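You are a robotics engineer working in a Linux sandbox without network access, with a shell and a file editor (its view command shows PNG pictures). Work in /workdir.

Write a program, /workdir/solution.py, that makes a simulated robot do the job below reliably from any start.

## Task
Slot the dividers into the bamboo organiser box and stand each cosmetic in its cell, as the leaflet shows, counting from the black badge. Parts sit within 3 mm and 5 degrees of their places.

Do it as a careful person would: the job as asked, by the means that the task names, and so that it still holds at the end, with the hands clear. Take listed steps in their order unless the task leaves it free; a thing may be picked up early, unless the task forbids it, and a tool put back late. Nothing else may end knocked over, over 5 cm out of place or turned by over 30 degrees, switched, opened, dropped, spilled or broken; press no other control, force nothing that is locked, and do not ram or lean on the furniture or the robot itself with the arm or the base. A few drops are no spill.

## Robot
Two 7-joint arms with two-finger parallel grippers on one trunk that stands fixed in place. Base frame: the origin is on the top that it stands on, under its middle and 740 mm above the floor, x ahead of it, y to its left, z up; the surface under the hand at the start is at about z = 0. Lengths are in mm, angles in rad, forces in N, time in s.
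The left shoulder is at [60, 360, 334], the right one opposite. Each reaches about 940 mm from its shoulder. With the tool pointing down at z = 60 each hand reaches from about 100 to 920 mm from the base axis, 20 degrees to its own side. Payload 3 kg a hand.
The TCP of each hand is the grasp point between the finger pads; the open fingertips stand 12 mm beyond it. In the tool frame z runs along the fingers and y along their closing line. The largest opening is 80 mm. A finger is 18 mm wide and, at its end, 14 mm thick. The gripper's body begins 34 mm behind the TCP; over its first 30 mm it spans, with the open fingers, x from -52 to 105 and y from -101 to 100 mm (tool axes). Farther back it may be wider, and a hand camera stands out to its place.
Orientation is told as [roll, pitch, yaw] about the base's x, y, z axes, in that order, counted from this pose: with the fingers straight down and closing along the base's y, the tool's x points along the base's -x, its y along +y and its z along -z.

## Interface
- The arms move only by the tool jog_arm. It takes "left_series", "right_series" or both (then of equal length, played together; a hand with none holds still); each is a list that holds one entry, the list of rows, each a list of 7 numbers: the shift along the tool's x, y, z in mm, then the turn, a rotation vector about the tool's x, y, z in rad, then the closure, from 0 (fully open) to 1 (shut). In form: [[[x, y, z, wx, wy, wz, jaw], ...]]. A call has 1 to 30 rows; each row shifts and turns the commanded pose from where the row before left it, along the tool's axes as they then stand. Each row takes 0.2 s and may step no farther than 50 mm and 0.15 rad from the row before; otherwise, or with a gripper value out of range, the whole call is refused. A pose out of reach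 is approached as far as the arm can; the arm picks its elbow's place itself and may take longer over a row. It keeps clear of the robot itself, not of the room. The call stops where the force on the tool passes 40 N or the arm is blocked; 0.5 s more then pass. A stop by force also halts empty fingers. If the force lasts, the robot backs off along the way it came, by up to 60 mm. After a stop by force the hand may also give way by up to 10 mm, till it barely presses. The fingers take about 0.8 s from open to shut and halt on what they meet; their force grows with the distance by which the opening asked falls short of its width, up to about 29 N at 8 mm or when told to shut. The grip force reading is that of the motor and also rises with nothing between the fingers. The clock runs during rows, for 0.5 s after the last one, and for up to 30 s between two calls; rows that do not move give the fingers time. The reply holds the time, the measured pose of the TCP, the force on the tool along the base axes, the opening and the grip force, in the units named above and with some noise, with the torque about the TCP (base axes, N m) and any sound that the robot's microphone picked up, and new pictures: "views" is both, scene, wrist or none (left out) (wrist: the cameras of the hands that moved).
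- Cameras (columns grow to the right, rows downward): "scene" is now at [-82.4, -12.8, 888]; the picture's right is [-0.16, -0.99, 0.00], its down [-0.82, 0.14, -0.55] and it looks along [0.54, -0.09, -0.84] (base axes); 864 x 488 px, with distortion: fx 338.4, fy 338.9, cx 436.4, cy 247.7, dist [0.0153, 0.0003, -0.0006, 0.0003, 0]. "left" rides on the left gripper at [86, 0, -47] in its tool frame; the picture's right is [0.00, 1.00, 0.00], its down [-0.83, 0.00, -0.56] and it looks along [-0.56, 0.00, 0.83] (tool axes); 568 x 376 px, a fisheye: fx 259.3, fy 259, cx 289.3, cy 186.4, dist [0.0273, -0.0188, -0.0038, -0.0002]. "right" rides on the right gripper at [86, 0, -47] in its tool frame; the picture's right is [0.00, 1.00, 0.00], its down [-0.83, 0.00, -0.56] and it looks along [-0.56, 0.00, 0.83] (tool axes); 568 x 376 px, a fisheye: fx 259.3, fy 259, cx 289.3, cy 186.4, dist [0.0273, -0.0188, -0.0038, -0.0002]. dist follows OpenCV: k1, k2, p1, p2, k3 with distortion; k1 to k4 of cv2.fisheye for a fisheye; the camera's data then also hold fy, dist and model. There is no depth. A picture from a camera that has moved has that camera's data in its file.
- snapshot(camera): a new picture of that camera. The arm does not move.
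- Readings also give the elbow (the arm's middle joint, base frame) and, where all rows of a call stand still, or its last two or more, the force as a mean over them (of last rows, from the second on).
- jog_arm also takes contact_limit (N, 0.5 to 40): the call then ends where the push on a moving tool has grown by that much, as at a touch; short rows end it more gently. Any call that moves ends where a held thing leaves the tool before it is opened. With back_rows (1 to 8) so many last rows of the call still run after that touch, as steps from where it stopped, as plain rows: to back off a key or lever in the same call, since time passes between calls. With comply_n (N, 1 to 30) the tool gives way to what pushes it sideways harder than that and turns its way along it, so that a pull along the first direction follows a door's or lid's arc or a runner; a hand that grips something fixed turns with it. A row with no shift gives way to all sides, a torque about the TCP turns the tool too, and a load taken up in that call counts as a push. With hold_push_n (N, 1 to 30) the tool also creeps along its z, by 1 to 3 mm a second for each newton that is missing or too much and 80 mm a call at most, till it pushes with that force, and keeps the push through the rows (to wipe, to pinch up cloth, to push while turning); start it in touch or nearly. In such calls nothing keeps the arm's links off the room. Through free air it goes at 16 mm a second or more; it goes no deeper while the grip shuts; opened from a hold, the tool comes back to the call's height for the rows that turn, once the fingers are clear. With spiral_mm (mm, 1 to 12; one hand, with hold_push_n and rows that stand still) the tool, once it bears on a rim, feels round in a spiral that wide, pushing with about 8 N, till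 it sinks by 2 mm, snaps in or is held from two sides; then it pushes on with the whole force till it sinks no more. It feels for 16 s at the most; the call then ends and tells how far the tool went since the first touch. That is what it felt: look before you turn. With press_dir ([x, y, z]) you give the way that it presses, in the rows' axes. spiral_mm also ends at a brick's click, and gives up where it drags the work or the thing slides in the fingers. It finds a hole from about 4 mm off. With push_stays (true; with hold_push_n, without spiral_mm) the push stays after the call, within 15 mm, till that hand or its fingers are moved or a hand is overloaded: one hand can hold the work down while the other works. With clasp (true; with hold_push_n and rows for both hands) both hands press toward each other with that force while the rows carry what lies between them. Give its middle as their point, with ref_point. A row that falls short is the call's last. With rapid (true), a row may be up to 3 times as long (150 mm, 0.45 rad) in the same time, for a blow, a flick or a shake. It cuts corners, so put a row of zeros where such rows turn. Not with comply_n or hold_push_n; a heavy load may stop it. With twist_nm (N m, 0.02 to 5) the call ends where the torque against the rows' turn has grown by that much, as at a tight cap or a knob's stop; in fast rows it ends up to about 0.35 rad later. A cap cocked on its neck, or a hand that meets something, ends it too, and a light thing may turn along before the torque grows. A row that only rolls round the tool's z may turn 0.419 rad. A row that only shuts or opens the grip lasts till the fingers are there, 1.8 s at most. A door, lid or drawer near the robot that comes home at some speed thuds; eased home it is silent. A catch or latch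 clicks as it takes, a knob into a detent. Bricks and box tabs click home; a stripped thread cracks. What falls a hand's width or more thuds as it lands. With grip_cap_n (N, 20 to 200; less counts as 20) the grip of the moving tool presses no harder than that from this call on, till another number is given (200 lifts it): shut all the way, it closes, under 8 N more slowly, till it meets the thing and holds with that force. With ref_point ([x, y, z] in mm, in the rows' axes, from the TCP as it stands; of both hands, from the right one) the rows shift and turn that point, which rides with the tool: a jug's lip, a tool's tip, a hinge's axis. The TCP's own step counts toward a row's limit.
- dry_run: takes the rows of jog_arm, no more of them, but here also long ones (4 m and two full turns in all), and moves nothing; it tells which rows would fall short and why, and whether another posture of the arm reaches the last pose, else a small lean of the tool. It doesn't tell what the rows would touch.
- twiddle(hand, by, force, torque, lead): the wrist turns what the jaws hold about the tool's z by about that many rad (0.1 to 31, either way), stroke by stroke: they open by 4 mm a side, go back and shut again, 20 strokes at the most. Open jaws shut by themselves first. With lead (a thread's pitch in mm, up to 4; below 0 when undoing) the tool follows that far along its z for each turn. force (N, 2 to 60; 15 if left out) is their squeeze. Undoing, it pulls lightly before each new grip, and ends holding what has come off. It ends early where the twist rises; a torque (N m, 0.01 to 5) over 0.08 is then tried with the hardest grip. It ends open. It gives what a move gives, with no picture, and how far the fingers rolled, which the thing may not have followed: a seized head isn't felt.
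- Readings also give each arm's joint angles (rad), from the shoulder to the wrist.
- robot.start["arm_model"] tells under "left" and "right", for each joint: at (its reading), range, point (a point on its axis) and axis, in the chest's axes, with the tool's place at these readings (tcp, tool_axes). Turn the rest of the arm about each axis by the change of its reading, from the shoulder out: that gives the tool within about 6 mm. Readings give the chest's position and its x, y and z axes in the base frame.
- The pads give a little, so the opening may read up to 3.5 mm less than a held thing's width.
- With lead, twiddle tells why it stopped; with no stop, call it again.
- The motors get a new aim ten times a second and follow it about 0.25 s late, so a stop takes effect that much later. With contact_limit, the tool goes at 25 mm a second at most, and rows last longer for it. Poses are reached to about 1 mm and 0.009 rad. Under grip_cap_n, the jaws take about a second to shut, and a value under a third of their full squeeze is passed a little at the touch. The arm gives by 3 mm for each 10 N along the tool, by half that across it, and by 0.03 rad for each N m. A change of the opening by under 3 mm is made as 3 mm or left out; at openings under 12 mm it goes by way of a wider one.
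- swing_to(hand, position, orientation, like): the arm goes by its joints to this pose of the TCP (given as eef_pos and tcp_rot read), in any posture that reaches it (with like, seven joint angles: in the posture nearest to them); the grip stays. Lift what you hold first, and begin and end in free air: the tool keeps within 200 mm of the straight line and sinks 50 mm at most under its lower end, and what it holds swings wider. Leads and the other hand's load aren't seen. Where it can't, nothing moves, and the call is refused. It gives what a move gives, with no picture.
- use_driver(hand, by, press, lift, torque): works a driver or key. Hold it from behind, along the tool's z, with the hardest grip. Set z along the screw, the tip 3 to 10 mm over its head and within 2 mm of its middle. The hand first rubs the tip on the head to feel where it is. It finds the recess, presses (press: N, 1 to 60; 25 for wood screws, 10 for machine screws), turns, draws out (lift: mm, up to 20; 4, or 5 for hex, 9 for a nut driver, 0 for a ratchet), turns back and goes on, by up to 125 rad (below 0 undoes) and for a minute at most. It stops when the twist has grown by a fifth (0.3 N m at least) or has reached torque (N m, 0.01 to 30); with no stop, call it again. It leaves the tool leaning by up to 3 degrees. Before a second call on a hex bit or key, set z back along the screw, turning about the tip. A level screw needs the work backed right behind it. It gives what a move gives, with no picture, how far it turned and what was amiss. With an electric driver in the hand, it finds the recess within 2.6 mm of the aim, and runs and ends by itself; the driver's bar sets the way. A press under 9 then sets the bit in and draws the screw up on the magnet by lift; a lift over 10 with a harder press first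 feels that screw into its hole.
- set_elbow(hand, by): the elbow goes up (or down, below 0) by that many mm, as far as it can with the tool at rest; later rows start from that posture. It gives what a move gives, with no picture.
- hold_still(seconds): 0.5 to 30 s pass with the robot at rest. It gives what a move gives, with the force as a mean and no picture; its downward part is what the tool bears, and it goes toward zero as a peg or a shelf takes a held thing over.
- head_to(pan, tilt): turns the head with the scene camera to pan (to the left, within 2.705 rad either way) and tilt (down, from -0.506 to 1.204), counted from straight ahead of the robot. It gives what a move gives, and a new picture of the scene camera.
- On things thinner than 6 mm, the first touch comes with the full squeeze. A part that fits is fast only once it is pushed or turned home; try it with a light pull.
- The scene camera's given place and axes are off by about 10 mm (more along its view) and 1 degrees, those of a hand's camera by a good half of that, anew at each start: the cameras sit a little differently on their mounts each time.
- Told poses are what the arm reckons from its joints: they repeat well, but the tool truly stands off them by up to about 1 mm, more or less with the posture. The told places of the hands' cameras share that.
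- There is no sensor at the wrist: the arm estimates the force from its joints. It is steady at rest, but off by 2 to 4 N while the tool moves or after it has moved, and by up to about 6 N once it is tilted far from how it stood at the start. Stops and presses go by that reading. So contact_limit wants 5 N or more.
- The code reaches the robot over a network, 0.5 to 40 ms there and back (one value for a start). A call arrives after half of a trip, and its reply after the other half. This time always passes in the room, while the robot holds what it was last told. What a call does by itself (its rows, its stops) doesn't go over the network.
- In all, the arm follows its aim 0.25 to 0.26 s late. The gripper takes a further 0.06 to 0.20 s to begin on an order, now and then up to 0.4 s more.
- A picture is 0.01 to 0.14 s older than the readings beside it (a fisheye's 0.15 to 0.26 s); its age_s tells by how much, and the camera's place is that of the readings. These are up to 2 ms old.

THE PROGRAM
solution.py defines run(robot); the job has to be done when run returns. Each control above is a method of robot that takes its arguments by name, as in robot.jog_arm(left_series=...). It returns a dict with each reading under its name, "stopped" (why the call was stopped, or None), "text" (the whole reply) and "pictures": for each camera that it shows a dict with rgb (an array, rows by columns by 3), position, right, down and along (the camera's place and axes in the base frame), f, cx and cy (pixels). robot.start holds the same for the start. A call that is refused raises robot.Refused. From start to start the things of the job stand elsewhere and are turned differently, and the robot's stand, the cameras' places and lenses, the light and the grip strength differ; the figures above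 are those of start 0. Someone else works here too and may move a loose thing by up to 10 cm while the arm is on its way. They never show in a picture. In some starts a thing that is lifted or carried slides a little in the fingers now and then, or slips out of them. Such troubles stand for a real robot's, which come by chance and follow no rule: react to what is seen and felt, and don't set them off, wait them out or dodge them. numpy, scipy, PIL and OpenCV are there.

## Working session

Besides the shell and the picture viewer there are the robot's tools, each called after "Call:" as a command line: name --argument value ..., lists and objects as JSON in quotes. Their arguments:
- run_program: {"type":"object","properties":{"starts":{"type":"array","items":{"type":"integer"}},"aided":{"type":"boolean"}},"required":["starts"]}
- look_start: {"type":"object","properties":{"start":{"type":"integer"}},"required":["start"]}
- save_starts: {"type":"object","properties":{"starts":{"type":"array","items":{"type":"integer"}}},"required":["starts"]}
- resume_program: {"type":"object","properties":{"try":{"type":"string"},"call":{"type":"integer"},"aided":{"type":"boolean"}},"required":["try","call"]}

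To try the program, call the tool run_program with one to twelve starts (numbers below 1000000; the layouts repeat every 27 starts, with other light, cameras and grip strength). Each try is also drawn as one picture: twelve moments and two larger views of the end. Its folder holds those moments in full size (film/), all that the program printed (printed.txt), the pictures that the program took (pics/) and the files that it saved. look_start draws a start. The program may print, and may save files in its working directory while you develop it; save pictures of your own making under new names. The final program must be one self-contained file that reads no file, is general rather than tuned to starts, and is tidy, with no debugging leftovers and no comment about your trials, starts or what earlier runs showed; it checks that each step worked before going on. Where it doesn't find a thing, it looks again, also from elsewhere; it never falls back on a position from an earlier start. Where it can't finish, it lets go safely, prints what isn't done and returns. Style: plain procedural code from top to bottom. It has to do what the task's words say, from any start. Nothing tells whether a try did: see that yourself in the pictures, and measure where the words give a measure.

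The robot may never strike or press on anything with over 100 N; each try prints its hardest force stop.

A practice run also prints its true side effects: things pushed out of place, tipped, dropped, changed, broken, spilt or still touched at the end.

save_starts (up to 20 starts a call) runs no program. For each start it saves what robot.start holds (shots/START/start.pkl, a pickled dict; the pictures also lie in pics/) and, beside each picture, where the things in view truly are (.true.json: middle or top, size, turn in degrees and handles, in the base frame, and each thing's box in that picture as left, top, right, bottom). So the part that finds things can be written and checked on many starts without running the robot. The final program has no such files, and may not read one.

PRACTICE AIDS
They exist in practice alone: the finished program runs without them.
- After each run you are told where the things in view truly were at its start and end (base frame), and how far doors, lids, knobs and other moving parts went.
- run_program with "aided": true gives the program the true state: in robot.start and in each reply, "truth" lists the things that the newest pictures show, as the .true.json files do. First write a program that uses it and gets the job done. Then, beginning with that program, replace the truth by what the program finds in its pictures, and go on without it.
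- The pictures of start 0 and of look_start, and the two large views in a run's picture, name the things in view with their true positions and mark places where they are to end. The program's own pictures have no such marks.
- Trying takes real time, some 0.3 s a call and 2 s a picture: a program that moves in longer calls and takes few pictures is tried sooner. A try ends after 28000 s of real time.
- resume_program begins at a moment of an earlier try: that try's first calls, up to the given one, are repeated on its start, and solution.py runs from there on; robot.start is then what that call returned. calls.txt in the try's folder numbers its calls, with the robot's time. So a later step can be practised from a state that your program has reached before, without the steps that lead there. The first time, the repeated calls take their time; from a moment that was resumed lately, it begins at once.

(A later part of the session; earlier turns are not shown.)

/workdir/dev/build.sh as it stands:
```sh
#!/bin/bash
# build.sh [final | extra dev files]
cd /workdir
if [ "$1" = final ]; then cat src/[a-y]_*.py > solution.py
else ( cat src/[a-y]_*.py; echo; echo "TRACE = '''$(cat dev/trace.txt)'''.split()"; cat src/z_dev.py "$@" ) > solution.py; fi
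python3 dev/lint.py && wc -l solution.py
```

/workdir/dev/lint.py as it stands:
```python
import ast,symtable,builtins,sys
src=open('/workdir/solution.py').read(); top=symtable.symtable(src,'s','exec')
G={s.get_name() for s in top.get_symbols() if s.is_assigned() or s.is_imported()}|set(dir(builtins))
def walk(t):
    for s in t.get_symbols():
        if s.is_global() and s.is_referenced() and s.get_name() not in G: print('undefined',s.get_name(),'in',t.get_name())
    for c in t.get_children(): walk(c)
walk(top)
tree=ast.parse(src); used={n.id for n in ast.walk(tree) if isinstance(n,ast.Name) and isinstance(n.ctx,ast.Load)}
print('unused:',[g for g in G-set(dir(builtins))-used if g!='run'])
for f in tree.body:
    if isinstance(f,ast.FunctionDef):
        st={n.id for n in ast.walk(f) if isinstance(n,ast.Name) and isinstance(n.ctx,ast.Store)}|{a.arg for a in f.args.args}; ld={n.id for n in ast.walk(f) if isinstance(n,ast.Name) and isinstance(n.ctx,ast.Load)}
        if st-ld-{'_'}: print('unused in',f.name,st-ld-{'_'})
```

```bash
cd /workdir && cat src/h_rescue.py src/y_run.py src/z_dev.py
```

```text
# ---------------------------------------------------------------- righting a fallen part

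def side_grips(job, part):
    """Grips across a part, each drawn back along the fingers as far as the floor demands."""
    grips = []
    if part.kind in DIVIDERS:
        for x, face, yaw in itertools.product(spaced(11 - part.half, part.half - 11, 12), (-1, 1), (0, np.pi)):
            across = pose((x, 0, 0), (face * np.pi / 2, 0, 0))
            grips += [(new_grip(across @ tool_pose(UP * 4, yaw, 0, lean), 36.0, 6 * abs(lean)), 7)
                      for lean in (0, -0.2, 0.2)]
            grips += [(new_grip(pose((x, 0, 0), (np.pi * (face < 0), 0, 0)) @ tool_pose(UP * 13, yaw, pitch),
                                4.0, 3 * abs(pitch)), 4) for pitch in (0, -0.75, 0.75)]
    else:
        spin = np.arctan2(part.pose[2, 1], part.pose[2, 0])
        for (z, radius, _), slant, lean, yaw in itertools.product(
                part.sides[2::3], (0, -0.35, 0.35, -0.75, 0.75), (0, -0.3, 0.3, np.pi / 2, np.pi), (0, np.pi)):
            frame = pose(UP * z, UP * (spin + lean)) @ pose(turn=(0, np.pi / 2 + slant, 0)) @ tool_pose(UP, yaw)
            grips.append((new_grip(frame, 2 * radius, 4 * abs(slant) + 4 * np.sin(abs(lean)) + abs(z + 16) / 8), 7))
    for grip, slack in grips:
        tool = part.pose @ grip.frame
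        short = floor_at(job, tool[:3, 3]) + 0.6 - lowest(tool, hand_blocks(grip.width + 22))
        grip.frame = backed(grip.frame, np.clip(short / max(-tool[2, 2], 0.1), 0, slack))
    return [grip for grip, _ in grips]


def second_grips(part, grip):
    """The grips by the top that are free while the other hand holds the part, the best first."""
    if grip.frame[2, 2] > 0.75:
        return []
    holding_hand = out_of(grip.frame, hand_skin(grip.width))
    seconds = top_grips(part, aside=(-40, -20, -8, 8, 20, 40))
    for second in seconds:
        second.gap = second.width + 22
        second.room = room(holding_hand, second.frame, swept_hand(second.gap), 11)
    return sorted((second for second in seconds if second.room > 5), key=grip_cost)


def plan_handover(job, part, grip):
    """For a grip across a fallen part: a giving hand, a pose in the air at which the other hand
    can take the part by its top, and that second grip. None if there is no such plan."""
    seconds, points = second_grips(part, grip), obstacles(job, part)
    for giver in arms_for(job, part.pose[:3, 3]):
        tool = part.pose @ grip.frame
        if not seconds or not can_reach(job, giver, backed(tool, 80), tool):
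            continue
        first, second = grip.frame[:3, 2], seconds[0].frame[:3, 2]
        turn = Rotation.align_vectors([-UP, (0, -giver.side, 0)], unit(np.array([first + second, first - second])))[0]
        for second in seconds:
            meeting = pose(out_of(job.mat, (0, 40, 80)), turn.as_rotvec())
            bodies = [(np.eye(4), part.blocks), (grip.frame, swept_hand(60)), (second.frame, swept_hand(60))]
            while meeting[2, 3] < 300 and any(room(points, meeting @ frame, blocks) < 15
                                              or lowest(meeting @ frame, blocks) < job.level + 15
                                              for frame, blocks in bodies):
                meeting = raised(meeting, 15)
            taking = meeting @ second.frame
            if (meeting[2, 3] < 300 and can_reach(job, partner(job, giver), backed(taking, 80), taking)
                    and can_reach(job, giver, meeting @ grip.frame)):
                return giver, meeting, second
    return None


def stand_up(job, part):
    """Takes one step toward having the part stand free, where it can be gripped by its top."""
    grips = side_grips(job, part)
    free = rank_grips(job, part, part.pose, grips)
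    for arm in job.arms:
        park(job, arm)
    for grip in free[:40] if not is_upright(part) else []:
        plan = plan_handover(job, part, grip)
        if plan:
            giver, meeting, second = plan
            taker = partner(job, giver)
            pick_up(job, giver, part, grip)
            travel(job, giver, carrying(giver, meeting))
            close_on(job, taker, part, second)
            let_go(job, giver, 110)
            set_down(job, taker, np.eye(4))
            return
    if clear_neighbour(job, part, grips):
        return
    choice = choose_grip(job, part, free)
    if choice:
        pick_up(job, choice[0], part, choice[1])
        set_down(job, choice[0], part.pose)
    else:
        raise RuntimeError(f"the {name_of(part)} cannot be gripped")


def clear_neighbour(job, part, grips):
    """Moves aside one of the fewest standing parts that bar a grip. Tells whether there was one."""
    movable = [other for other in job.parts if other is not part and is_upright(other)
               and not (other.placed and other.kind in DIVIDERS)]
    fixed, options = obstacles(job, part, *movable), []
    for grip in grips:
        tool, blocks = part.pose @ grip.frame, swept_hand(grip.width + 12)
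        if grip.room is not None and room(fixed, tool, blocks, 3) >= 3:
            barring = [other for other in movable if room(skin_of([other]), tool, blocks, 3) < 3]
            if barring and second_grips(part, grip):
                options.append((grip.cost + sum(10 + 10 * other.placed for other in barring), barring))
    for _, barring in sorted(options, key=lambda option: option[0])[:5]:
        for other in barring:
            choice = choose_grip(job, other, top_grips(other))
            if choice:
                pick_up(job, choice[0], other, choice[1])
                set_down(job, choice[0], np.eye(4), part.pose[:3, 3])
                return True
    return False


# ---------------------------------------------------------------- the job

def prepare(job):
    find_workplace(job)
    job.box.pose[2, 3] = np.mean([calibrate(job, arm) for arm in job.arms])
    job.level = job.mat[2, 3] = job.box.pose[2, 3] - BOX_HEIGHT
    find_badge(job)
    cosmetics = [part for part in job.parts if part.kind in PROFILES]
    for part, cell in zip(cosmetics, read_leaflet(job)):
        part.goal = pose((*cell, part.height / 2 - BOX_DEPTH))
    survey(job)
    add_holders(job)


def deal_with(job, part):
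    """Puts a part into the box, or does the next thing that is needed for that."""
    if part.pose is None:
        raise RuntimeError(f"the {name_of(part)} is not in sight")
    for arm in job.arms:
        if abs(arm.swivel) > 1.4:
            park(job, arm)
    if not is_upright(part):
        views = close_views(job, part.pose[:3, 3], yaw_of(part.pose) + 0.4, 170)
        confidence, frame = best_fit(job, views, part, [part.pose] if views else [])
        if confidence < LIKELY:
            lose(part)
            raise RuntimeError(f"the {name_of(part)} is not where it was")
        part.pose = frame
    choice = choose_grip(job, part, top_grips(part))
    if choice:
        arm, grip = choice
        pick_up(job, arm, part, grip)
        put_in(job, arm)
    else:
        stand_up(job, part)


def free_hands(job, outward=0):
    """Draws the hands back from whatever they are at, and puts down what they hold."""
    for arm in sorted(job.arms, key=lambda arm: bool(arm.load)):
        if not arm.parked and not is_free(job, arm, skin_of(others(job, arm.hand, arm.load)), arm.aim, 40):
            start = pose(outward * unit((arm.aim[:3, 3] - arm.shoulder) * (1, 1, 0))) @ arm.aim
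            move(job, arm, raised(start, 60) if arm.load else backed(start, 80), step=12)
        if arm.load:
            set_down(job, arm, POINT_DOWN @ arm.grip)
        if arm.aim[2, 3] < job.level + 150:
            move(job, arm, raised(arm.aim, job.level + 160 - arm.aim[2, 3]))


def attempt(job, action, *arguments):
    """Runs an action and tells whether it went through."""
    try:
        action(job, *arguments)
        return True
    except (RuntimeError, job.robot.Refused) as trouble:
        print(f"Setback: {trouble}.")
        return False


def recover(job):
    for outward in (0, 0, 10, 25):
        if attempt(job, free_hands, outward) and attempt(job, survey):
            return
    raise RuntimeError("the work cannot go on")


def fill_in(job, parts):
    """Puts these parts in, in the leaflet's order, until a look from all sides finds no fault."""
    for _ in range(4):
        while waiting := [part for part in parts if not part.placed and part.tries < MOST_TRIES]:
            part = min(waiting, key=lambda p: (STEPS.index(p.kind), p.tries + 2 * (not is_upright(p)),
                                               distance_to_box(job, p)))
            part.tries += 1 if part.pose is not None else 3
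            if not attempt(job, deal_with, part):
                recover(job)
        placed = [part for part in parts if part.placed]
        if not attempt(job, inspect, placed):
            recover(job)
        elif all(part.placed for part in placed):
            return


def assemble(job):
    for kinds in (STEPS[:1], STEPS[1:2], STEPS[2:]):
        fill_in(job, [part for part in job.parts if part.kind in kinds])


def distance_to_box(job, part):
    return np.inf if part.pose is None else np.linalg.norm(part.pose[:3, 3] - job.box.pose[:3, 3])


def run(robot):
    parts = [new_divider(kind) for kind, (*_, slots) in DIVIDERS.items() for _ in slots]
    parts += [new_cosmetic(kind, colour) for kind, colour in KIT]
    job = SimpleNamespace(
        robot=robot, arms=[new_arm(robot.start, "left", 1), new_arm(robot.start, "right", -1)],
        box=new_box(), parts=parts, fixtures=[], level=5.0, mat=None, mat_half=None, first_views=[],
        dice=np.random.default_rng(0))
    if attempt(job, prepare):
        attempt(job, assemble)
    attempt(job, free_hands)
    for arm in job.arms:
        attempt(job, park, arm)
    missing = [name_of(part) for part in parts if not part.placed]
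    print(f"Not in place: {', '.join(missing)}." if missing else "All parts are in place.")


# ---- development hooks
import pickle, sys, time, traceback
np.set_printoptions(precision=2, suppress=True, linewidth=200)
DEV = SimpleNamespace(pics=[], job=None, n=0, clock=0, truth=None, depth=0)
def log(*a):
    with open('log.txt', 'a') as f: print(f'{DEV.n:4d}', *a, file=f)
def brief(x):
    if isinstance(x, np.ndarray) and x.shape == (4, 4): return f'<{x[:3,3].round(1)} y{np.degrees(yaw_of(x)):.1f} t{np.degrees(tilt_of(x)):.1f}>'
    if isinstance(x, SimpleNamespace):
        return name_of(x) if hasattr(x, 'kind') else getattr(x, 'name', 'v' if hasattr(x, 'told') else '' if hasattr(x, 'robot') else ' '.join(f'{k}={brief(v)}' for k, v in vars(x).items()))
    if isinstance(x, (list, tuple)): return '(' + ','.join(brief(y) for y in x[:10] if not hasattr(y, "width") or len(x) < 5) + ')'
    if isinstance(x, float): return f'{x:.2f}'
    if isinstance(x, np.ndarray) and x.size > 7: return 'arr'
    return str(x)
def traced(name):
    f = globals()[name]
    def g(*a, **k):
        if a and hasattr(a[0], 'robot'): DEV.job = a[0]
        t = time.process_time()
        try: r = f(*a, **k)
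        except RuntimeError as e:
            if not hasattr(e, 'seen'): log('ERR', name, e); e.seen = 1
            raise
        log(name, brief(a[1:]), '->', brief(r), f'{time.process_time()-t:.1f}s'); return r
    globals()[name] = g
for _n in TRACE:
    if _n in globals(): traced(_n)
def jobstate():
    j = DEV.job
    if j is None: return None
    return dict(level=j.level, mat=getattr(j, 'mat', None), mat_half=getattr(j, 'mat_half', None), box=None if j.box.pose is None else j.box.pose.copy(),
                parts=[(t.kind, t.colour, t.pose, t.goal, t.placed) for t in j.parts], fixtures=[(t.kind, t.blocks, t.pose) for t in j.fixtures],
                arms={a.name: (a.hand.pose, a.camera.mount, a.grip if a.load else None) for a in j.arms})
class Spy:
    def __init__(s, robot): s.r = robot; s.start = robot.start; s.Refused = robot.Refused
    def __getattr__(s, name):
        def call(**k):
            r = getattr(s.r, name)(**k); DEV.n += 1
            stack = [f.name for f in traceback.extract_stack() if f.name in globals() and f.name not in ('run',)]
            if r.get('pictures'):
                DEV.truth = r.get('truth')
                DEV.pics.append(dict(n=DEV.n, stack=stack, pictures={c: {a: b for a, b in p.items() if a != 'rgb'} for c, p in r['pictures'].items()}, truth=r.get('truth'), job=jobstate()))
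            if name == 'dry_run' and 'fall short' in r['text']: log('  dry', stack[-2], r['text'][:110].replace('\n', ' '))
            if name in ('jog_arm', 'set_elbow', 'swing_to'):
                DEV.clock = r['clock']; h = k.get('hand') or ('left' if 'left_series' in k else 'right')
                with open('moves.txt', 'a') as f: print(DEV.n, r['clock'], '/'.join(stack[-4:-1]), h, len(k.get(h + '_series', [[]])[0]), r[h + '_eef_pos'], r[h + '_tcp_rot'], r[h + '_force'], r[h + '_finger_gap'], np.round(r[h + '_joint angles'], 1).tolist(), [l[:120] for l in r['text'].split('\n')[1:] if not l.startswith(('left_', 'right_', 'chest', 'head')) and 'allow a turn' not in l] or '', file=f)
            return r
        return call
_run = run
def run(robot):
    t = time.process_time()
    try: _run(Spy(robot))
    except Exception: log(traceback.format_exc()); print(traceback.format_exc()[-600:])
    finally:
        log('END clock', DEV.clock, 'cpu', round(time.process_time() - t), 'pics', len(DEV.pics))
        pickle.dump(dict(pics=DEV.pics, truth=robot.start.get('truth'), job=jobstate()), open('out.pkl', 'wb'))
NAMES = {'varnish': 'nail varnish', 'lipstick': 'lipstick tube', 'balm': 'balm stick', 'box': 'bamboo organiser box'}
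def vs_truth(t):
    if not DEV.truth or t.pose is None: return ''
    c = [q for q in DEV.truth if q['name'] == NAMES.get(t.kind, t.kind)]
    if not c: return ''
    p = t.pose[:3, 3] - (0, 0, 21 * (t.kind == 'box')); q = min(c, key=lambda q: np.linalg.norm(q['centre'] - p))
    return f"err{(p - q['centre']).round(1)} true y{q['yaw']} t{q['tilt']}"
def after(name, pick):
    f = globals()[name]
    def g(*a, **k):
        t = pick(a); del DEV.fits[:]; r = f(*a, **k)
        log('  ', name, brief(t), brief(t.pose), vs_truth(t), '->', brief(r), 'm', np.round(DEV.fits[-4:], 2)); return r
    globals()[name] = g
DEV.fits = []
_fit = fit
def fit(*a, **k):
    r = _fit(*a, **k); DEV.fits.append(r[1]); return r
after('close_on', lambda a: a[2]); after('has_slid', lambda a: a[1].load); after('measure_grip', lambda a: a[1].load); after('lower', lambda a: a[1].load); after('confirm', lambda a: a[2]); after('locate', lambda a: a[2])
```

```bash
cd /workdir && cat dev/ed.py dev/off.py dev/sum.sh dev/lg.sh dev/odd.sh dev/judge.py dev/show.py dev/mk.py dev/trace.txt dev/t11.py; dev/build.sh
```

```text
def sub(f,*pairs):
    p='/workdir/src/'+f; s=open(p).read()
    for a,b in zip(pairs[::2],pairs[1::2]):
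        assert s.count(a)==1,(s.count(a),a); s=s.replace(a,b)
    open(p,'w').write(s)
def func(f,name,new):
    import re
    p='/workdir/src/'+f; s=open(p).read()
    m=re.search(r'^def '+name+r'\(.*?(?=^\S|\Z)',s,re.S|re.M); assert m,name
    open(p,'w').write(s[:m.start()]+(new.strip('\n')+'\n\n\n' if new.strip() else '')+s[m.end():])
import sys,glob,pickle,time
sys.path.insert(0,'/workdir/dev')
for f in sorted(glob.glob('/workdir/src/[a-y]_*.py')): exec(compile(open(f).read(),f,'exec'))
from mont import mont
np.set_printoptions(precision=2,suppress=True,linewidth=200)
COLS=['red','teal','purple','yellow','pink','red','orange','green','blue','yellow']
KIND={'nail varnish':'varnish','lipstick tube':'lipstick','balm stick':'balm'}
def cam(): return SimpleNamespace(mount=np.eye(4),gain=np.full(3,1/140,np.float32),hand=None)
def truejob(T):
    job=SimpleNamespace(box=new_box(),parts=[],fixtures=[],arms=[],dice=np.random.default_rng(0),level=8.0); k=0
    for t in T:
        P=pose(t['centre'],(0,0,np.radians(t['yaw'])))
        if 'box' in t['name']: job.box.pose=P@pose((0,0,21)); continue
        if 'div' in t['name']: th=new_divider(t['name'])
        else: th=new_cosmetic(KIND[t['name']],COLS[k]); k+=1
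        th.pose=P; job.parts.append(th)
    return job
PAL=np.array([[90,60,30],[230,170,210],[255,255,255],[0,0,0],[255,60,160],[255,0,0],[255,128,0],[255,255,0],[0,200,0],[0,200,200],[0,0,255],[130,0,200]],np.uint8)[:,::-1]
def bgr(v): return np.clip(v.image/v.gain,0,255).astype(np.uint8)[...,::-1].copy()
def labimg(v): return (PAL[v.labels]*np.where(v.valid,1,.4)[...,None]).astype(np.uint8)
def draw(job,v,things,s=2):
    im=cv2.resize(bgr(v),None,fx=s,fy=s,interpolation=cv2.INTER_CUBIC)
    for t in things:
        if t.pose is None or not len(t.edges): continue
        for u in project(v,outline(job,v,t,t.pose)[0]): cv2.circle(im,tuple(np.rint((u+.5)*s-.5).astype(int).tolist()),1,(0,255,0),-1)
    return im
def load6(s):
    out=pickle.load(open(f'/workdir/runs/006_start{s}/out.pkl','rb')); job=truejob(out[0]['truth']); cams={h:cam() for h in('left','right','scene')}
    cal=pickle.load(open('/workdir/dev/cal.pkl','rb'))
    for h in('left','right'): cams[h].mount=pose(cal[s,h][:3],cal[s,h][3:])
    def V(r):
        h=list(r['pictures'])[0]; return new_view(r['pictures'][h],cams[h])
    return out,job,cams,V
def mkjob(s):
    job=SimpleNamespace(box=new_box(),parts=[],fixtures=[],arms=[],dice=np.random.default_rng(0),level=s['level'],mat=s['mat'],mat_half=s['mat_half']); job.box.pose=s['box']
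    for k,c,p,g,pl in s['parts']:
        t=new_divider(k) if k in DIVIDERS else new_cosmetic(k,c); t.pose,t.goal,t.placed=p,g,pl; job.parts.append(t)
    for k,b,p in s['fixtures']: job.fixtures.append(new_obstacle(k,*b[0],12 if k=='leaflet' else 4,p))
    return job
def loadrun(d):
    d=glob.glob(f'/workdir/runs/{d}')[0]; o=pickle.load(open(d+'/out.pkl','rb'))
    fs=sorted([f for f in glob.glob(d+'/pics/*.png') if '/000_' not in f],key=lambda f:int(f.split('/')[-1].split('_')[0]))
    fs=fs[-len(o['pics']):]
    for r,f in zip(o['pics'],fs): r['file']=f
    return o
def V(r,mount=None):
    h=list(r['pictures'])[0]; p=dict(r['pictures'][h]); p['rgb']=cv2.imread(r['file'])[...,::-1]
    c=cam()
    if h!='scene': c.mount=r['job']['arms'][h][1] if mount is None else mount
    return new_view(p,c)
#!/bin/bash
# unusual lines of a run
for d in "$@"; do echo "== $d"; grep -E "ERR|False|inspect|set_down|stand_up|clear_n|END|Error|find_box" /workdir/runs/$d/log.txt | cut -c1-170; done
#!/bin/bash
grep -v "  dry\|   lower\|confirm.*True\|has_slid.*False\|plan_handover.*None\|free_hands\|survey ()" /workdir/runs/$1/log.txt | cut -c1-${W:-150} | head -${N:-60}; /workdir/dev/odd.sh $1
#!/bin/bash
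for d in "$@"; do echo "== $d"; grep -E "\['|\[\"" /workdir/runs/$d/moves.txt | awk '$5!=0' | grep -v "put_in/lower\|set_down/lower" | grep -v "\['stops so far[^']*'\]" | sed 's/hand out of reach, approached as far as the arm can//' | cut -c1-340 | head -${N:-4}; done
# judge from the truth of the last pictures (aided runs only)
import sys,pickle,glob,numpy as np
PLAN=[(-60,40),(-20,40),(20,40),(60,40),(-60,0),(-20,0),(60,0),(-60,-40),(20,-40),(60,-40)]
for d in sys.argv[1:]:
    o=pickle.load(open(d+'/out.pkl','rb'))
    T=max((r['truth'] or [] for r in o['pics'][::-1][:4]),key=len)
    if len(T)<16: print(d,'only',len(T)); continue
    b=T[0]; a=np.radians(b['yaw']); R=np.array([[np.cos(a),-np.sin(a)],[np.sin(a),np.cos(a)]])
    L=[(np.array(t['centre'][:2])-b['centre'][:2])@R for t in T[1:]]
    e=[min(np.linalg.norm(l-s) for s in [(0,20),(0,-20),(0,0),(40,0),(-40,0)]) for l in L[:5]]+[np.linalg.norm(l-s) for l,s in zip(L[5:],PLAN)]
    print(d[5:],' '.join(f'{x:.1f}' for x in e),'tilt',max(t['tilt'] for t in T),'foot',max(t['foot_top_z'][0] for t in T))
# show.py run:call ...   crops of pictures with the believed outlines
exec(open('/workdir/dev/off.py').read())
ims=[]; full='-f' in sys.argv
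for a in [a for a in sys.argv[1:] if a[0]!='-']:
    d,n=a.split(':'); o=loadrun(d); r=min(o['pics'],key=lambda r:abs(r['n']-int(n)))
    job=mkjob(r['job']); v=V(r)
    im=draw(job,v,[job.box,*job.parts],1 if full else 2)
    ims.append(im if full else im[200:560,400:760])
k=2 if full else 3
ims+=[0*ims[0]]*(-len(ims)%k)
cv2.imwrite('/workdir/dev/m.png',np.vstack([np.hstack(ims[i:i+k]) for i in range(0,len(ims),k)]))
# mk.py run call 'DROPS literal' 'python to run'  -> dev solution that restores the job state at that picture call
import sys,pickle,base64,subprocess
o=pickle.load(open(f'/workdir/runs/{sys.argv[1]}/out.pkl','rb'))
i=next(i for i,r in enumerate(o['pics']) if r['n']>=int(sys.argv[2])); print('resume at',o['pics'][i]['n'],o['pics'][i]['stack'][-3:],'next',o['pics'][i+1]['stack'][-2:])
open('/tmp/x.py','w').write(f'''
import base64
STATE=pickle.loads(base64.b64decode({base64.b64encode(pickle.dumps(o['pics'][i+1]['job']))!r}))
DROPS={sys.argv[3]}
'''+open('/workdir/dev/inject.py').read()+'''
def _run(robot):
    s=STATE
    job=SimpleNamespace(robot=robot,arms=[new_arm(robot.start,"left",1),new_arm(robot.start,"right",-1)],box=new_box(),parts=[],fixtures=[],level=s['level'],mat=s['mat'],mat_half=s['mat_half'],first_views=[],dice=np.random.default_rng(0))
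    job.box.pose=s['box']; DEV.job=job
    for k,c,p,g,pl in s['parts']:
        t=new_divider(k) if k in DIVIDERS else new_cosmetic(k,c); t.pose,t.goal,t.placed=p,g,pl; job.parts.append(t)
    for k,b,p in s['fixtures']: job.fixtures.append(new_obstacle(k,*b[0],12 if k=='leaflet' else 4,p))
    for a in job.arms: a.camera.mount=s['arms'][a.name][1]; a.gap=a.opening
    P=lambda *k: [p for p in job.parts if p.kind in k or name_of(p) in k]
    '''+sys.argv[4]+'''
    print([name_of(p) for p in job.parts if not p.placed])
''')
subprocess.run(['/workdir/dev/build.sh','/tmp/x.py'])
calibrate read_leaflet survey deal_with inspect free_hands stand_up clear_neighbour set_down find_box_again prepare plan_handover
# first survey, offline: best true and best ghost confidence per kind
import sys; A=sys.argv[1:]; sys.argv=sys.argv[:1]
exec(open('/workdir/dev/t6.py').read())
for d in sorted(sum([glob.glob('/workdir/runs/'+p) for p in A],[])):
    o,job,views=first_overview(d.split('/')[-1]); discount_table(job,views); T=truejob(o['truth'])
    for p in job.parts: p.pose=None
    out=[]
    for p in reversed(job.parts):
        F=candidates(job,views,p)
        ok=lambda f: any(name_of(t)==name_of(p) and np.linalg.norm((t.pose-f)[:3,3])<2.5 for t in T.parts)
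        good=max([(c,f) for c,f in F if ok(f)],key=lambda x:x[0],default=(0,None)); p.pose=good[1]
        out.append(f'{good[0]:.2f}/{max([c for c,f in F if not ok(f)],default=0):.2f}'.replace('0.',''))
    print(d[-10:],*out)
unused: ['sys']
1703 solution.py
```

```bash
cd /workdir && dev/build.sh final
```

```text
unused: []
1625 solution.py
```

Call:
run_program --starts '[11,12]'

```text
start 11: the program ran to its end; ended at 1178 s after 693 calls; force stops 0; side effects: none; picture: runs/020_start11/film.png
truly, at the start (base frame, mm): bamboo organiser box middle [560.0, -100.0, 29.0], turned 90.0 degrees; long divider middle [620.0, -330.0, 26.0], turned 90.0 degrees; long divider middle [565.0, -330.0, 26.0], turned 90.0 degrees; short divider middle [505.0, -330.0, 26.0], turned 90.0 degrees; short divider middle [450.0, -330.0, 26.0], turned 90.0 degrees; short divider middle [395.0, -330.0, 26.0], turned 90.0 degrees; nail varnish middle [540.0, 120.0, 45.0], turned 90.0 degrees; nail varnish middle [390.0, 50.0, 45.0], turned 90.0 degrees; nail varnish middle [615.0, 50.0, 45.0], turned 90.0 degrees; nail varnish middle [465.0, 120.0, 45.0], turned 90.0 degrees; lipstick tube middle [615.0, 190.0, 46.0], turned 90.0 degrees; lipstick tube middle [465.0, 50.0, 46.0], turned 90.0 degrees; lipstick tube middle [390.0, 120.0, 46.0], turned 90.0 degrees; balm stick middle [465.0, 190.0, 39.0], turned 90.0 degrees; balm stick middle [540.0, 50.0, 39.0], turned 90.0 degrees; balm stick middle [615.0, 120.0, 39.0], turned 90.0 degrees
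truly, at the end (base frame, mm): bamboo organiser box middle [560.0, -100.0, 29.0], turned 90.0 degrees; long divider middle [581.0, -100.0, 32.0], turned 90.0 degrees; long divider middle [541.0, -100.0, 32.0], turned 90.0 degrees; short divider middle [560.0, -100.0, 32.0], turned 180.0 degrees; short divider middle [560.0, -140.0, 32.0], turned 180.0 degrees; short divider middle [561.0, -60.0, 32.0], turned 0.0 degrees; nail varnish middle [520.0, -160.0, 51.0], turned 89.0 degrees; nail varnish middle [520.0, -120.0, 51.0], turned 90.0 degrees; nail varnish middle [521.0, -81.0, 51.0], turned 87.0 degrees; nail varnish middle [521.0, -41.0, 51.0], turned 27.0 degrees; lipstick tube middle [561.0, -160.0, 52.0], turned 99.0 degrees; lipstick tube middle [561.0, -120.0, 52.0], turned 124.0 degrees; lipstick tube middle [560.0, -41.0, 52.0], turned 127.0 degrees; balm stick middle [601.0, -161.0, 45.0], turned 112.0 degrees; balm stick middle [601.0, -79.0, 45.0], turned 87.0 degrees; balm stick middle [601.0, -41.0, 45.0], turned 20.0 degrees
Setback: the yellow varnish slipped out of the fingers.
All parts are in place.

start 12: the program ran to its end; ended at 1346 s after 780 calls; force stops 0; side effects: none; picture: runs/020_start12/film.png
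truly, at the start (base frame, mm): bamboo organiser box middle [560.0, -100.0, 29.0], turned 90.0 degrees; long divider middle [620.0, -330.0, 26.0], turned 90.0 degrees; long divider middle [565.0, -330.0, 26.0], turned 90.0 degrees; short divider middle [505.0, -330.0, 26.0], turned 90.0 degrees; short divider middle [450.0, -330.0, 26.0], turned 90.0 degrees; short divider middle [395.0, -330.0, 26.0], turned 90.0 degrees; nail varnish middle [540.0, 120.0, 45.0], turned 90.0 degrees; nail varnish middle [390.0, 50.0, 45.0], turned 90.0 degrees; nail varnish middle [615.0, 50.0, 45.0], turned 90.0 degrees; nail varnish middle [465.0, 120.0, 45.0], turned 90.0 degrees; lipstick tube middle [615.0, 190.0, 46.0], turned 90.0 degrees; lipstick tube middle [465.0, 50.0, 46.0], turned 90.0 degrees; lipstick tube middle [390.0, 120.0, 46.0], turned 90.0 degrees; balm stick middle [465.0, 190.0, 39.0], turned 90.0 degrees; balm stick middle [540.0, 50.0, 39.0], turned 90.0 degrees; balm stick middle [615.0, 120.0, 39.0], turned 90.0 degrees
truly, at the end (base frame, mm): bamboo organiser box middle [562.0, -101.0, 29.0], turned 90.0 degrees; long divider middle [582.0, -100.0, 32.0], turned 90.0 degrees; long divider middle [542.0, -100.0, 32.0], turned 90.0 degrees; short divider middle [562.0, -100.0, 32.0], turned 180.0 degrees; short divider middle [562.0, -140.0, 32.0], turned 180.0 degrees; short divider middle [561.0, -60.0, 32.0], turned 0.0 degrees; nail varnish middle [522.0, -160.0, 51.0], turned 92.0 degrees; nail varnish middle [522.0, -121.0, 51.0], turned 86.0 degrees; nail varnish middle [522.0, -81.0, 51.0], turned 90.0 degrees; nail varnish middle [523.0, -40.0, 51.0], turned 6.0 degrees; lipstick tube middle [563.0, -161.0, 52.0], turned 94.0 degrees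; lipstick tube middle [563.0, -120.0, 52.0], turned 115.0 degrees; lipstick tube middle [563.0, -41.0, 52.0], turned 116.0 degrees; balm stick middle [600.0, -160.0, 45.0], turned 113.0 degrees; balm stick middle [603.0, -80.0, 45.0], turned 92.0 degrees; balm stick middle [603.0, -41.0, 45.0], turned 103.0 degrees
Setback: the black short divider does not go in.
Setback: the yellow varnish slipped out of the fingers.
Setback: the yellow varnish slipped out of the fingers.
All parts are in place.
```

View /workdir/runs/020_start12/film.png

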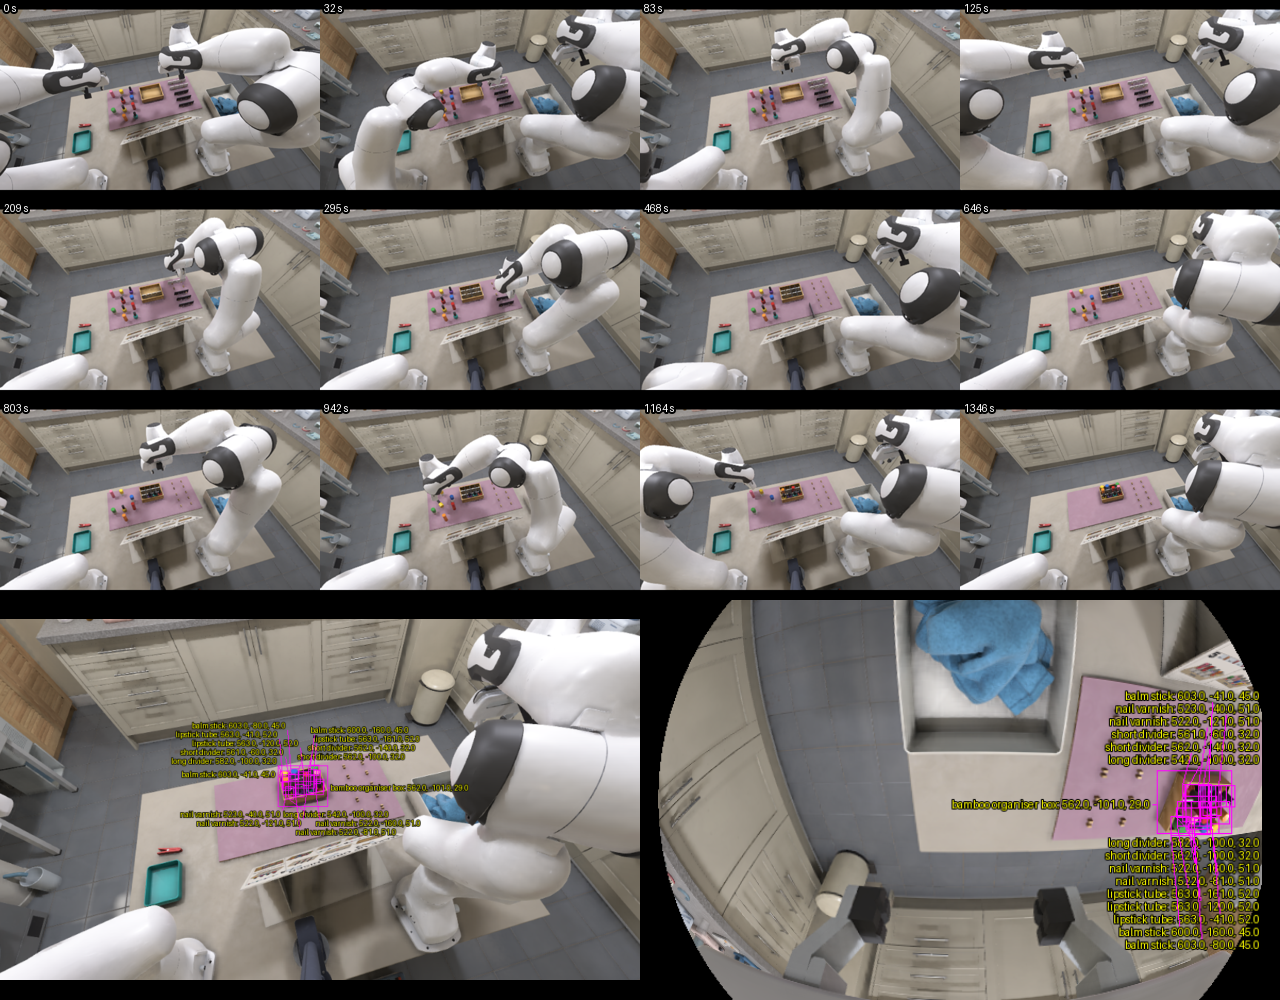

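```bash
cd /workdir; ls runs/020_start12; head -3 runs/020_start12/calls.txt; grep -n -i "left the tool\|thud\|stop" runs/020_start1[12]/calls.txt | cut -c1-220 | head -40
```

```text
calls.txt
film
film.png
pics
printed.txt
solution.py
1 4.0 s jog_arm
2 7.7 s jog_arm
3 7.8 s snapshot
```

```bash
cd /workdir && dev/build.sh
```

```text
unused: ['sys']
1703 solution.py
```

Call:
run_program --starts '[12,13,14]' --aided true

```text
start 12: the program ran to its end; ended at 1310 s after 781 calls; force stops 0; side effects: none; picture: runs/021_start12/film.png
truly, at the start (base frame, mm): bamboo organiser box middle [560.0, -100.0, 29.0], turned 90.0 degrees; long divider middle [620.0, -330.0, 26.0], turned 90.0 degrees; long divider middle [565.0, -330.0, 26.0], turned 90.0 degrees; short divider middle [505.0, -330.0, 26.0], turned 90.0 degrees; short divider middle [450.0, -330.0, 26.0], turned 90.0 degrees; short divider middle [395.0, -330.0, 26.0], turned 90.0 degrees; nail varnish middle [540.0, 120.0, 45.0], turned 90.0 degrees; nail varnish middle [390.0, 50.0, 45.0], turned 90.0 degrees; nail varnish middle [615.0, 50.0, 45.0], turned 90.0 degrees; nail varnish middle [465.0, 120.0, 45.0], turned 90.0 degrees; lipstick tube middle [615.0, 190.0, 46.0], turned 90.0 degrees; lipstick tube middle [465.0, 50.0, 46.0], turned 90.0 degrees; lipstick tube middle [390.0, 120.0, 46.0], turned 90.0 degrees; balm stick middle [465.0, 190.0, 39.0], turned 90.0 degrees; balm stick middle [540.0, 50.0, 39.0], turned 90.0 degrees; balm stick middle [615.0, 120.0, 39.0], turned 90.0 degrees
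truly, at the end (base frame, mm): bamboo organiser box middle [560.0, -101.0, 29.0], turned 90.0 degrees; long divider middle [540.0, -101.0, 32.0], turned 90.0 degrees; long divider middle [580.0, -101.0, 32.0], turned 90.0 degrees; short divider middle [560.0, -101.0, 32.0], turned 0.0 degrees; short divider middle [560.0, -61.0, 32.0], turned 0.0 degrees; short divider middle [560.0, -141.0, 32.0], turned 0.0 degrees; nail varnish middle [519.0, -161.0, 51.0], turned 89.0 degrees; nail varnish middle [521.0, -122.0, 51.0], turned 92.0 degrees; nail varnish middle [520.0, -81.0, 51.0], turned 89.0 degrees; nail varnish middle [519.0, -41.0, 51.0], turned 93.0 degrees; lipstick tube middle [561.0, -162.0, 52.0], turned 99.0 degrees; lipstick tube middle [561.0, -121.0, 52.0], turned 124.0 degrees; lipstick tube middle [560.0, -42.0, 52.0], turned 124.0 degrees; balm stick middle [599.0, -161.0, 45.0], turned 102.0 degrees; balm stick middle [601.0, -81.0, 45.0], turned 89.0 degrees; balm stick middle [600.0, -42.0, 45.0], turned 20.0 degrees
Setback: the white long divider slipped out of the fingers.
Setback: the black short divider slipped out of the fingers.
Setback: it found no way there; nothing moved.
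Setback: the green balm slipped out of the fingers.
All parts are in place.

start 13: the program ran to its end; ended at 805 s after 482 calls; force stops 0; side effects: none; picture: runs/021_start13/film.png
truly, at the start (base frame, mm): bamboo organiser box middle [560.0, -100.0, 29.0], turned 90.0 degrees; long divider middle [620.0, -330.0, 26.0], turned 90.0 degrees; long divider middle [565.0, -330.0, 26.0], turned 90.0 degrees; short divider middle [505.0, -330.0, 26.0], turned 90.0 degrees; short divider middle [450.0, -330.0, 26.0], turned 90.0 degrees; short divider middle [395.0, -330.0, 26.0], turned 90.0 degrees; nail varnish middle [540.0, 120.0, 45.0], turned 90.0 degrees; nail varnish middle [390.0, 50.0, 45.0], turned 90.0 degrees; nail varnish middle [615.0, 50.0, 45.0], turned 90.0 degrees; nail varnish middle [465.0, 120.0, 45.0], turned 90.0 degrees; lipstick tube middle [615.0, 190.0, 46.0], turned 90.0 degrees; lipstick tube middle [465.0, 50.0, 46.0], turned 90.0 degrees; lipstick tube middle [390.0, 120.0, 46.0], turned 90.0 degrees; balm stick middle [465.0, 190.0, 39.0], turned 90.0 degrees; balm stick middle [540.0, 50.0, 39.0], turned 90.0 degrees; balm stick middle [615.0, 120.0, 39.0], turned 90.0 degrees
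truly, at the end (base frame, mm): bamboo organiser box middle [559.0, -102.0, 29.0], turned 90.0 degrees; long divider middle [579.0, -102.0, 32.0], turned 90.0 degrees; long divider middle [539.0, -102.0, 32.0], turned 90.0 degrees; short divider middle [559.0, -102.0, 32.0], turned 0.0 degrees; short divider middle [559.0, -141.0, 32.0], turned -180.0 degrees; short divider middle [559.0, -62.0, 32.0], turned 0.0 degrees; nail varnish middle [519.0, -162.0, 51.0], turned 92.0 degrees; nail varnish middle [518.0, -122.0, 51.0], turned 86.0 degrees; nail varnish middle [519.0, -82.0, 51.0], turned 93.0 degrees; nail varnish middle [519.0, -41.0, 51.0], turned 92.0 degrees; lipstick tube middle [560.0, -161.0, 52.0], turned 104.0 degrees; lipstick tube middle [561.0, -122.0, 52.0], turned 115.0 degrees; lipstick tube middle [558.0, -42.0, 52.0], turned 118.0 degrees; balm stick middle [598.0, -163.0, 45.0], turned 112.0 degrees; balm stick middle [599.0, -81.0, 45.0], turned 89.0 degrees; balm stick middle [599.0, -42.0, 45.0], turned 103.0 degrees
All parts are in place.

start 14: the program ran to its end; ended at 833 s after 503 calls; force stops 0; side effects: none; picture: runs/021_start14/film.png
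truly, at the start (base frame, mm): bamboo organiser box middle [560.0, -100.0, 29.0], turned 90.0 degrees; long divider middle [620.0, -330.0, 26.0], turned 90.0 degrees; long divider middle [565.0, -330.0, 26.0], turned 90.0 degrees; short divider middle [505.0, -330.0, 26.0], turned 90.0 degrees; short divider middle [450.0, -330.0, 26.0], turned 90.0 degrees; short divider middle [395.0, -330.0, 26.0], turned 90.0 degrees; nail varnish middle [540.0, 120.0, 45.0], turned 90.0 degrees; nail varnish middle [390.0, 50.0, 45.0], turned 90.0 degrees; nail varnish middle [615.0, 50.0, 45.0], turned 90.0 degrees; nail varnish middle [465.0, 120.0, 45.0], turned 90.0 degrees; lipstick tube middle [615.0, 190.0, 46.0], turned 90.0 degrees; lipstick tube middle [465.0, 50.0, 46.0], turned 90.0 degrees; lipstick tube middle [390.0, 120.0, 46.0], turned 90.0 degrees; balm stick middle [465.0, 190.0, 39.0], turned 90.0 degrees; balm stick middle [540.0, 50.0, 39.0], turned 90.0 degrees; balm stick middle [615.0, 120.0, 39.0], turned 90.0 degrees
truly, at the end (base frame, mm): bamboo organiser box middle [561.0, -101.0, 29.0], turned 90.0 degrees; long divider middle [581.0, -102.0, 32.0], turned 90.0 degrees; long divider middle [541.0, -101.0, 32.0], turned 90.0 degrees; short divider middle [561.0, -101.0, 32.0], turned 180.0 degrees; short divider middle [561.0, -141.0, 32.0], turned 0.0 degrees; short divider middle [562.0, -62.0, 32.0], turned 180.0 degrees; nail varnish middle [521.0, -160.0, 51.0], turned 89.0 degrees; nail varnish middle [521.0, -121.0, 51.0], turned 89.0 degrees; nail varnish middle [522.0, -81.0, 51.0], turned 88.0 degrees; nail varnish middle [521.0, -43.0, 51.0], turned 90.0 degrees; lipstick tube middle [561.0, -161.0, 52.0], turned 105.0 degrees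; lipstick tube middle [561.0, -121.0, 52.0], turned 123.0 degrees; lipstick tube middle [561.0, -40.0, 52.0], turned 116.0 degrees; balm stick middle [601.0, -163.0, 45.0], turned 102.0 degrees; balm stick middle [601.0, -81.0, 45.0], turned 93.0 degrees; balm stick middle [601.0, -41.0, 45.0], turned -150.0 degrees
All parts are in place.
```

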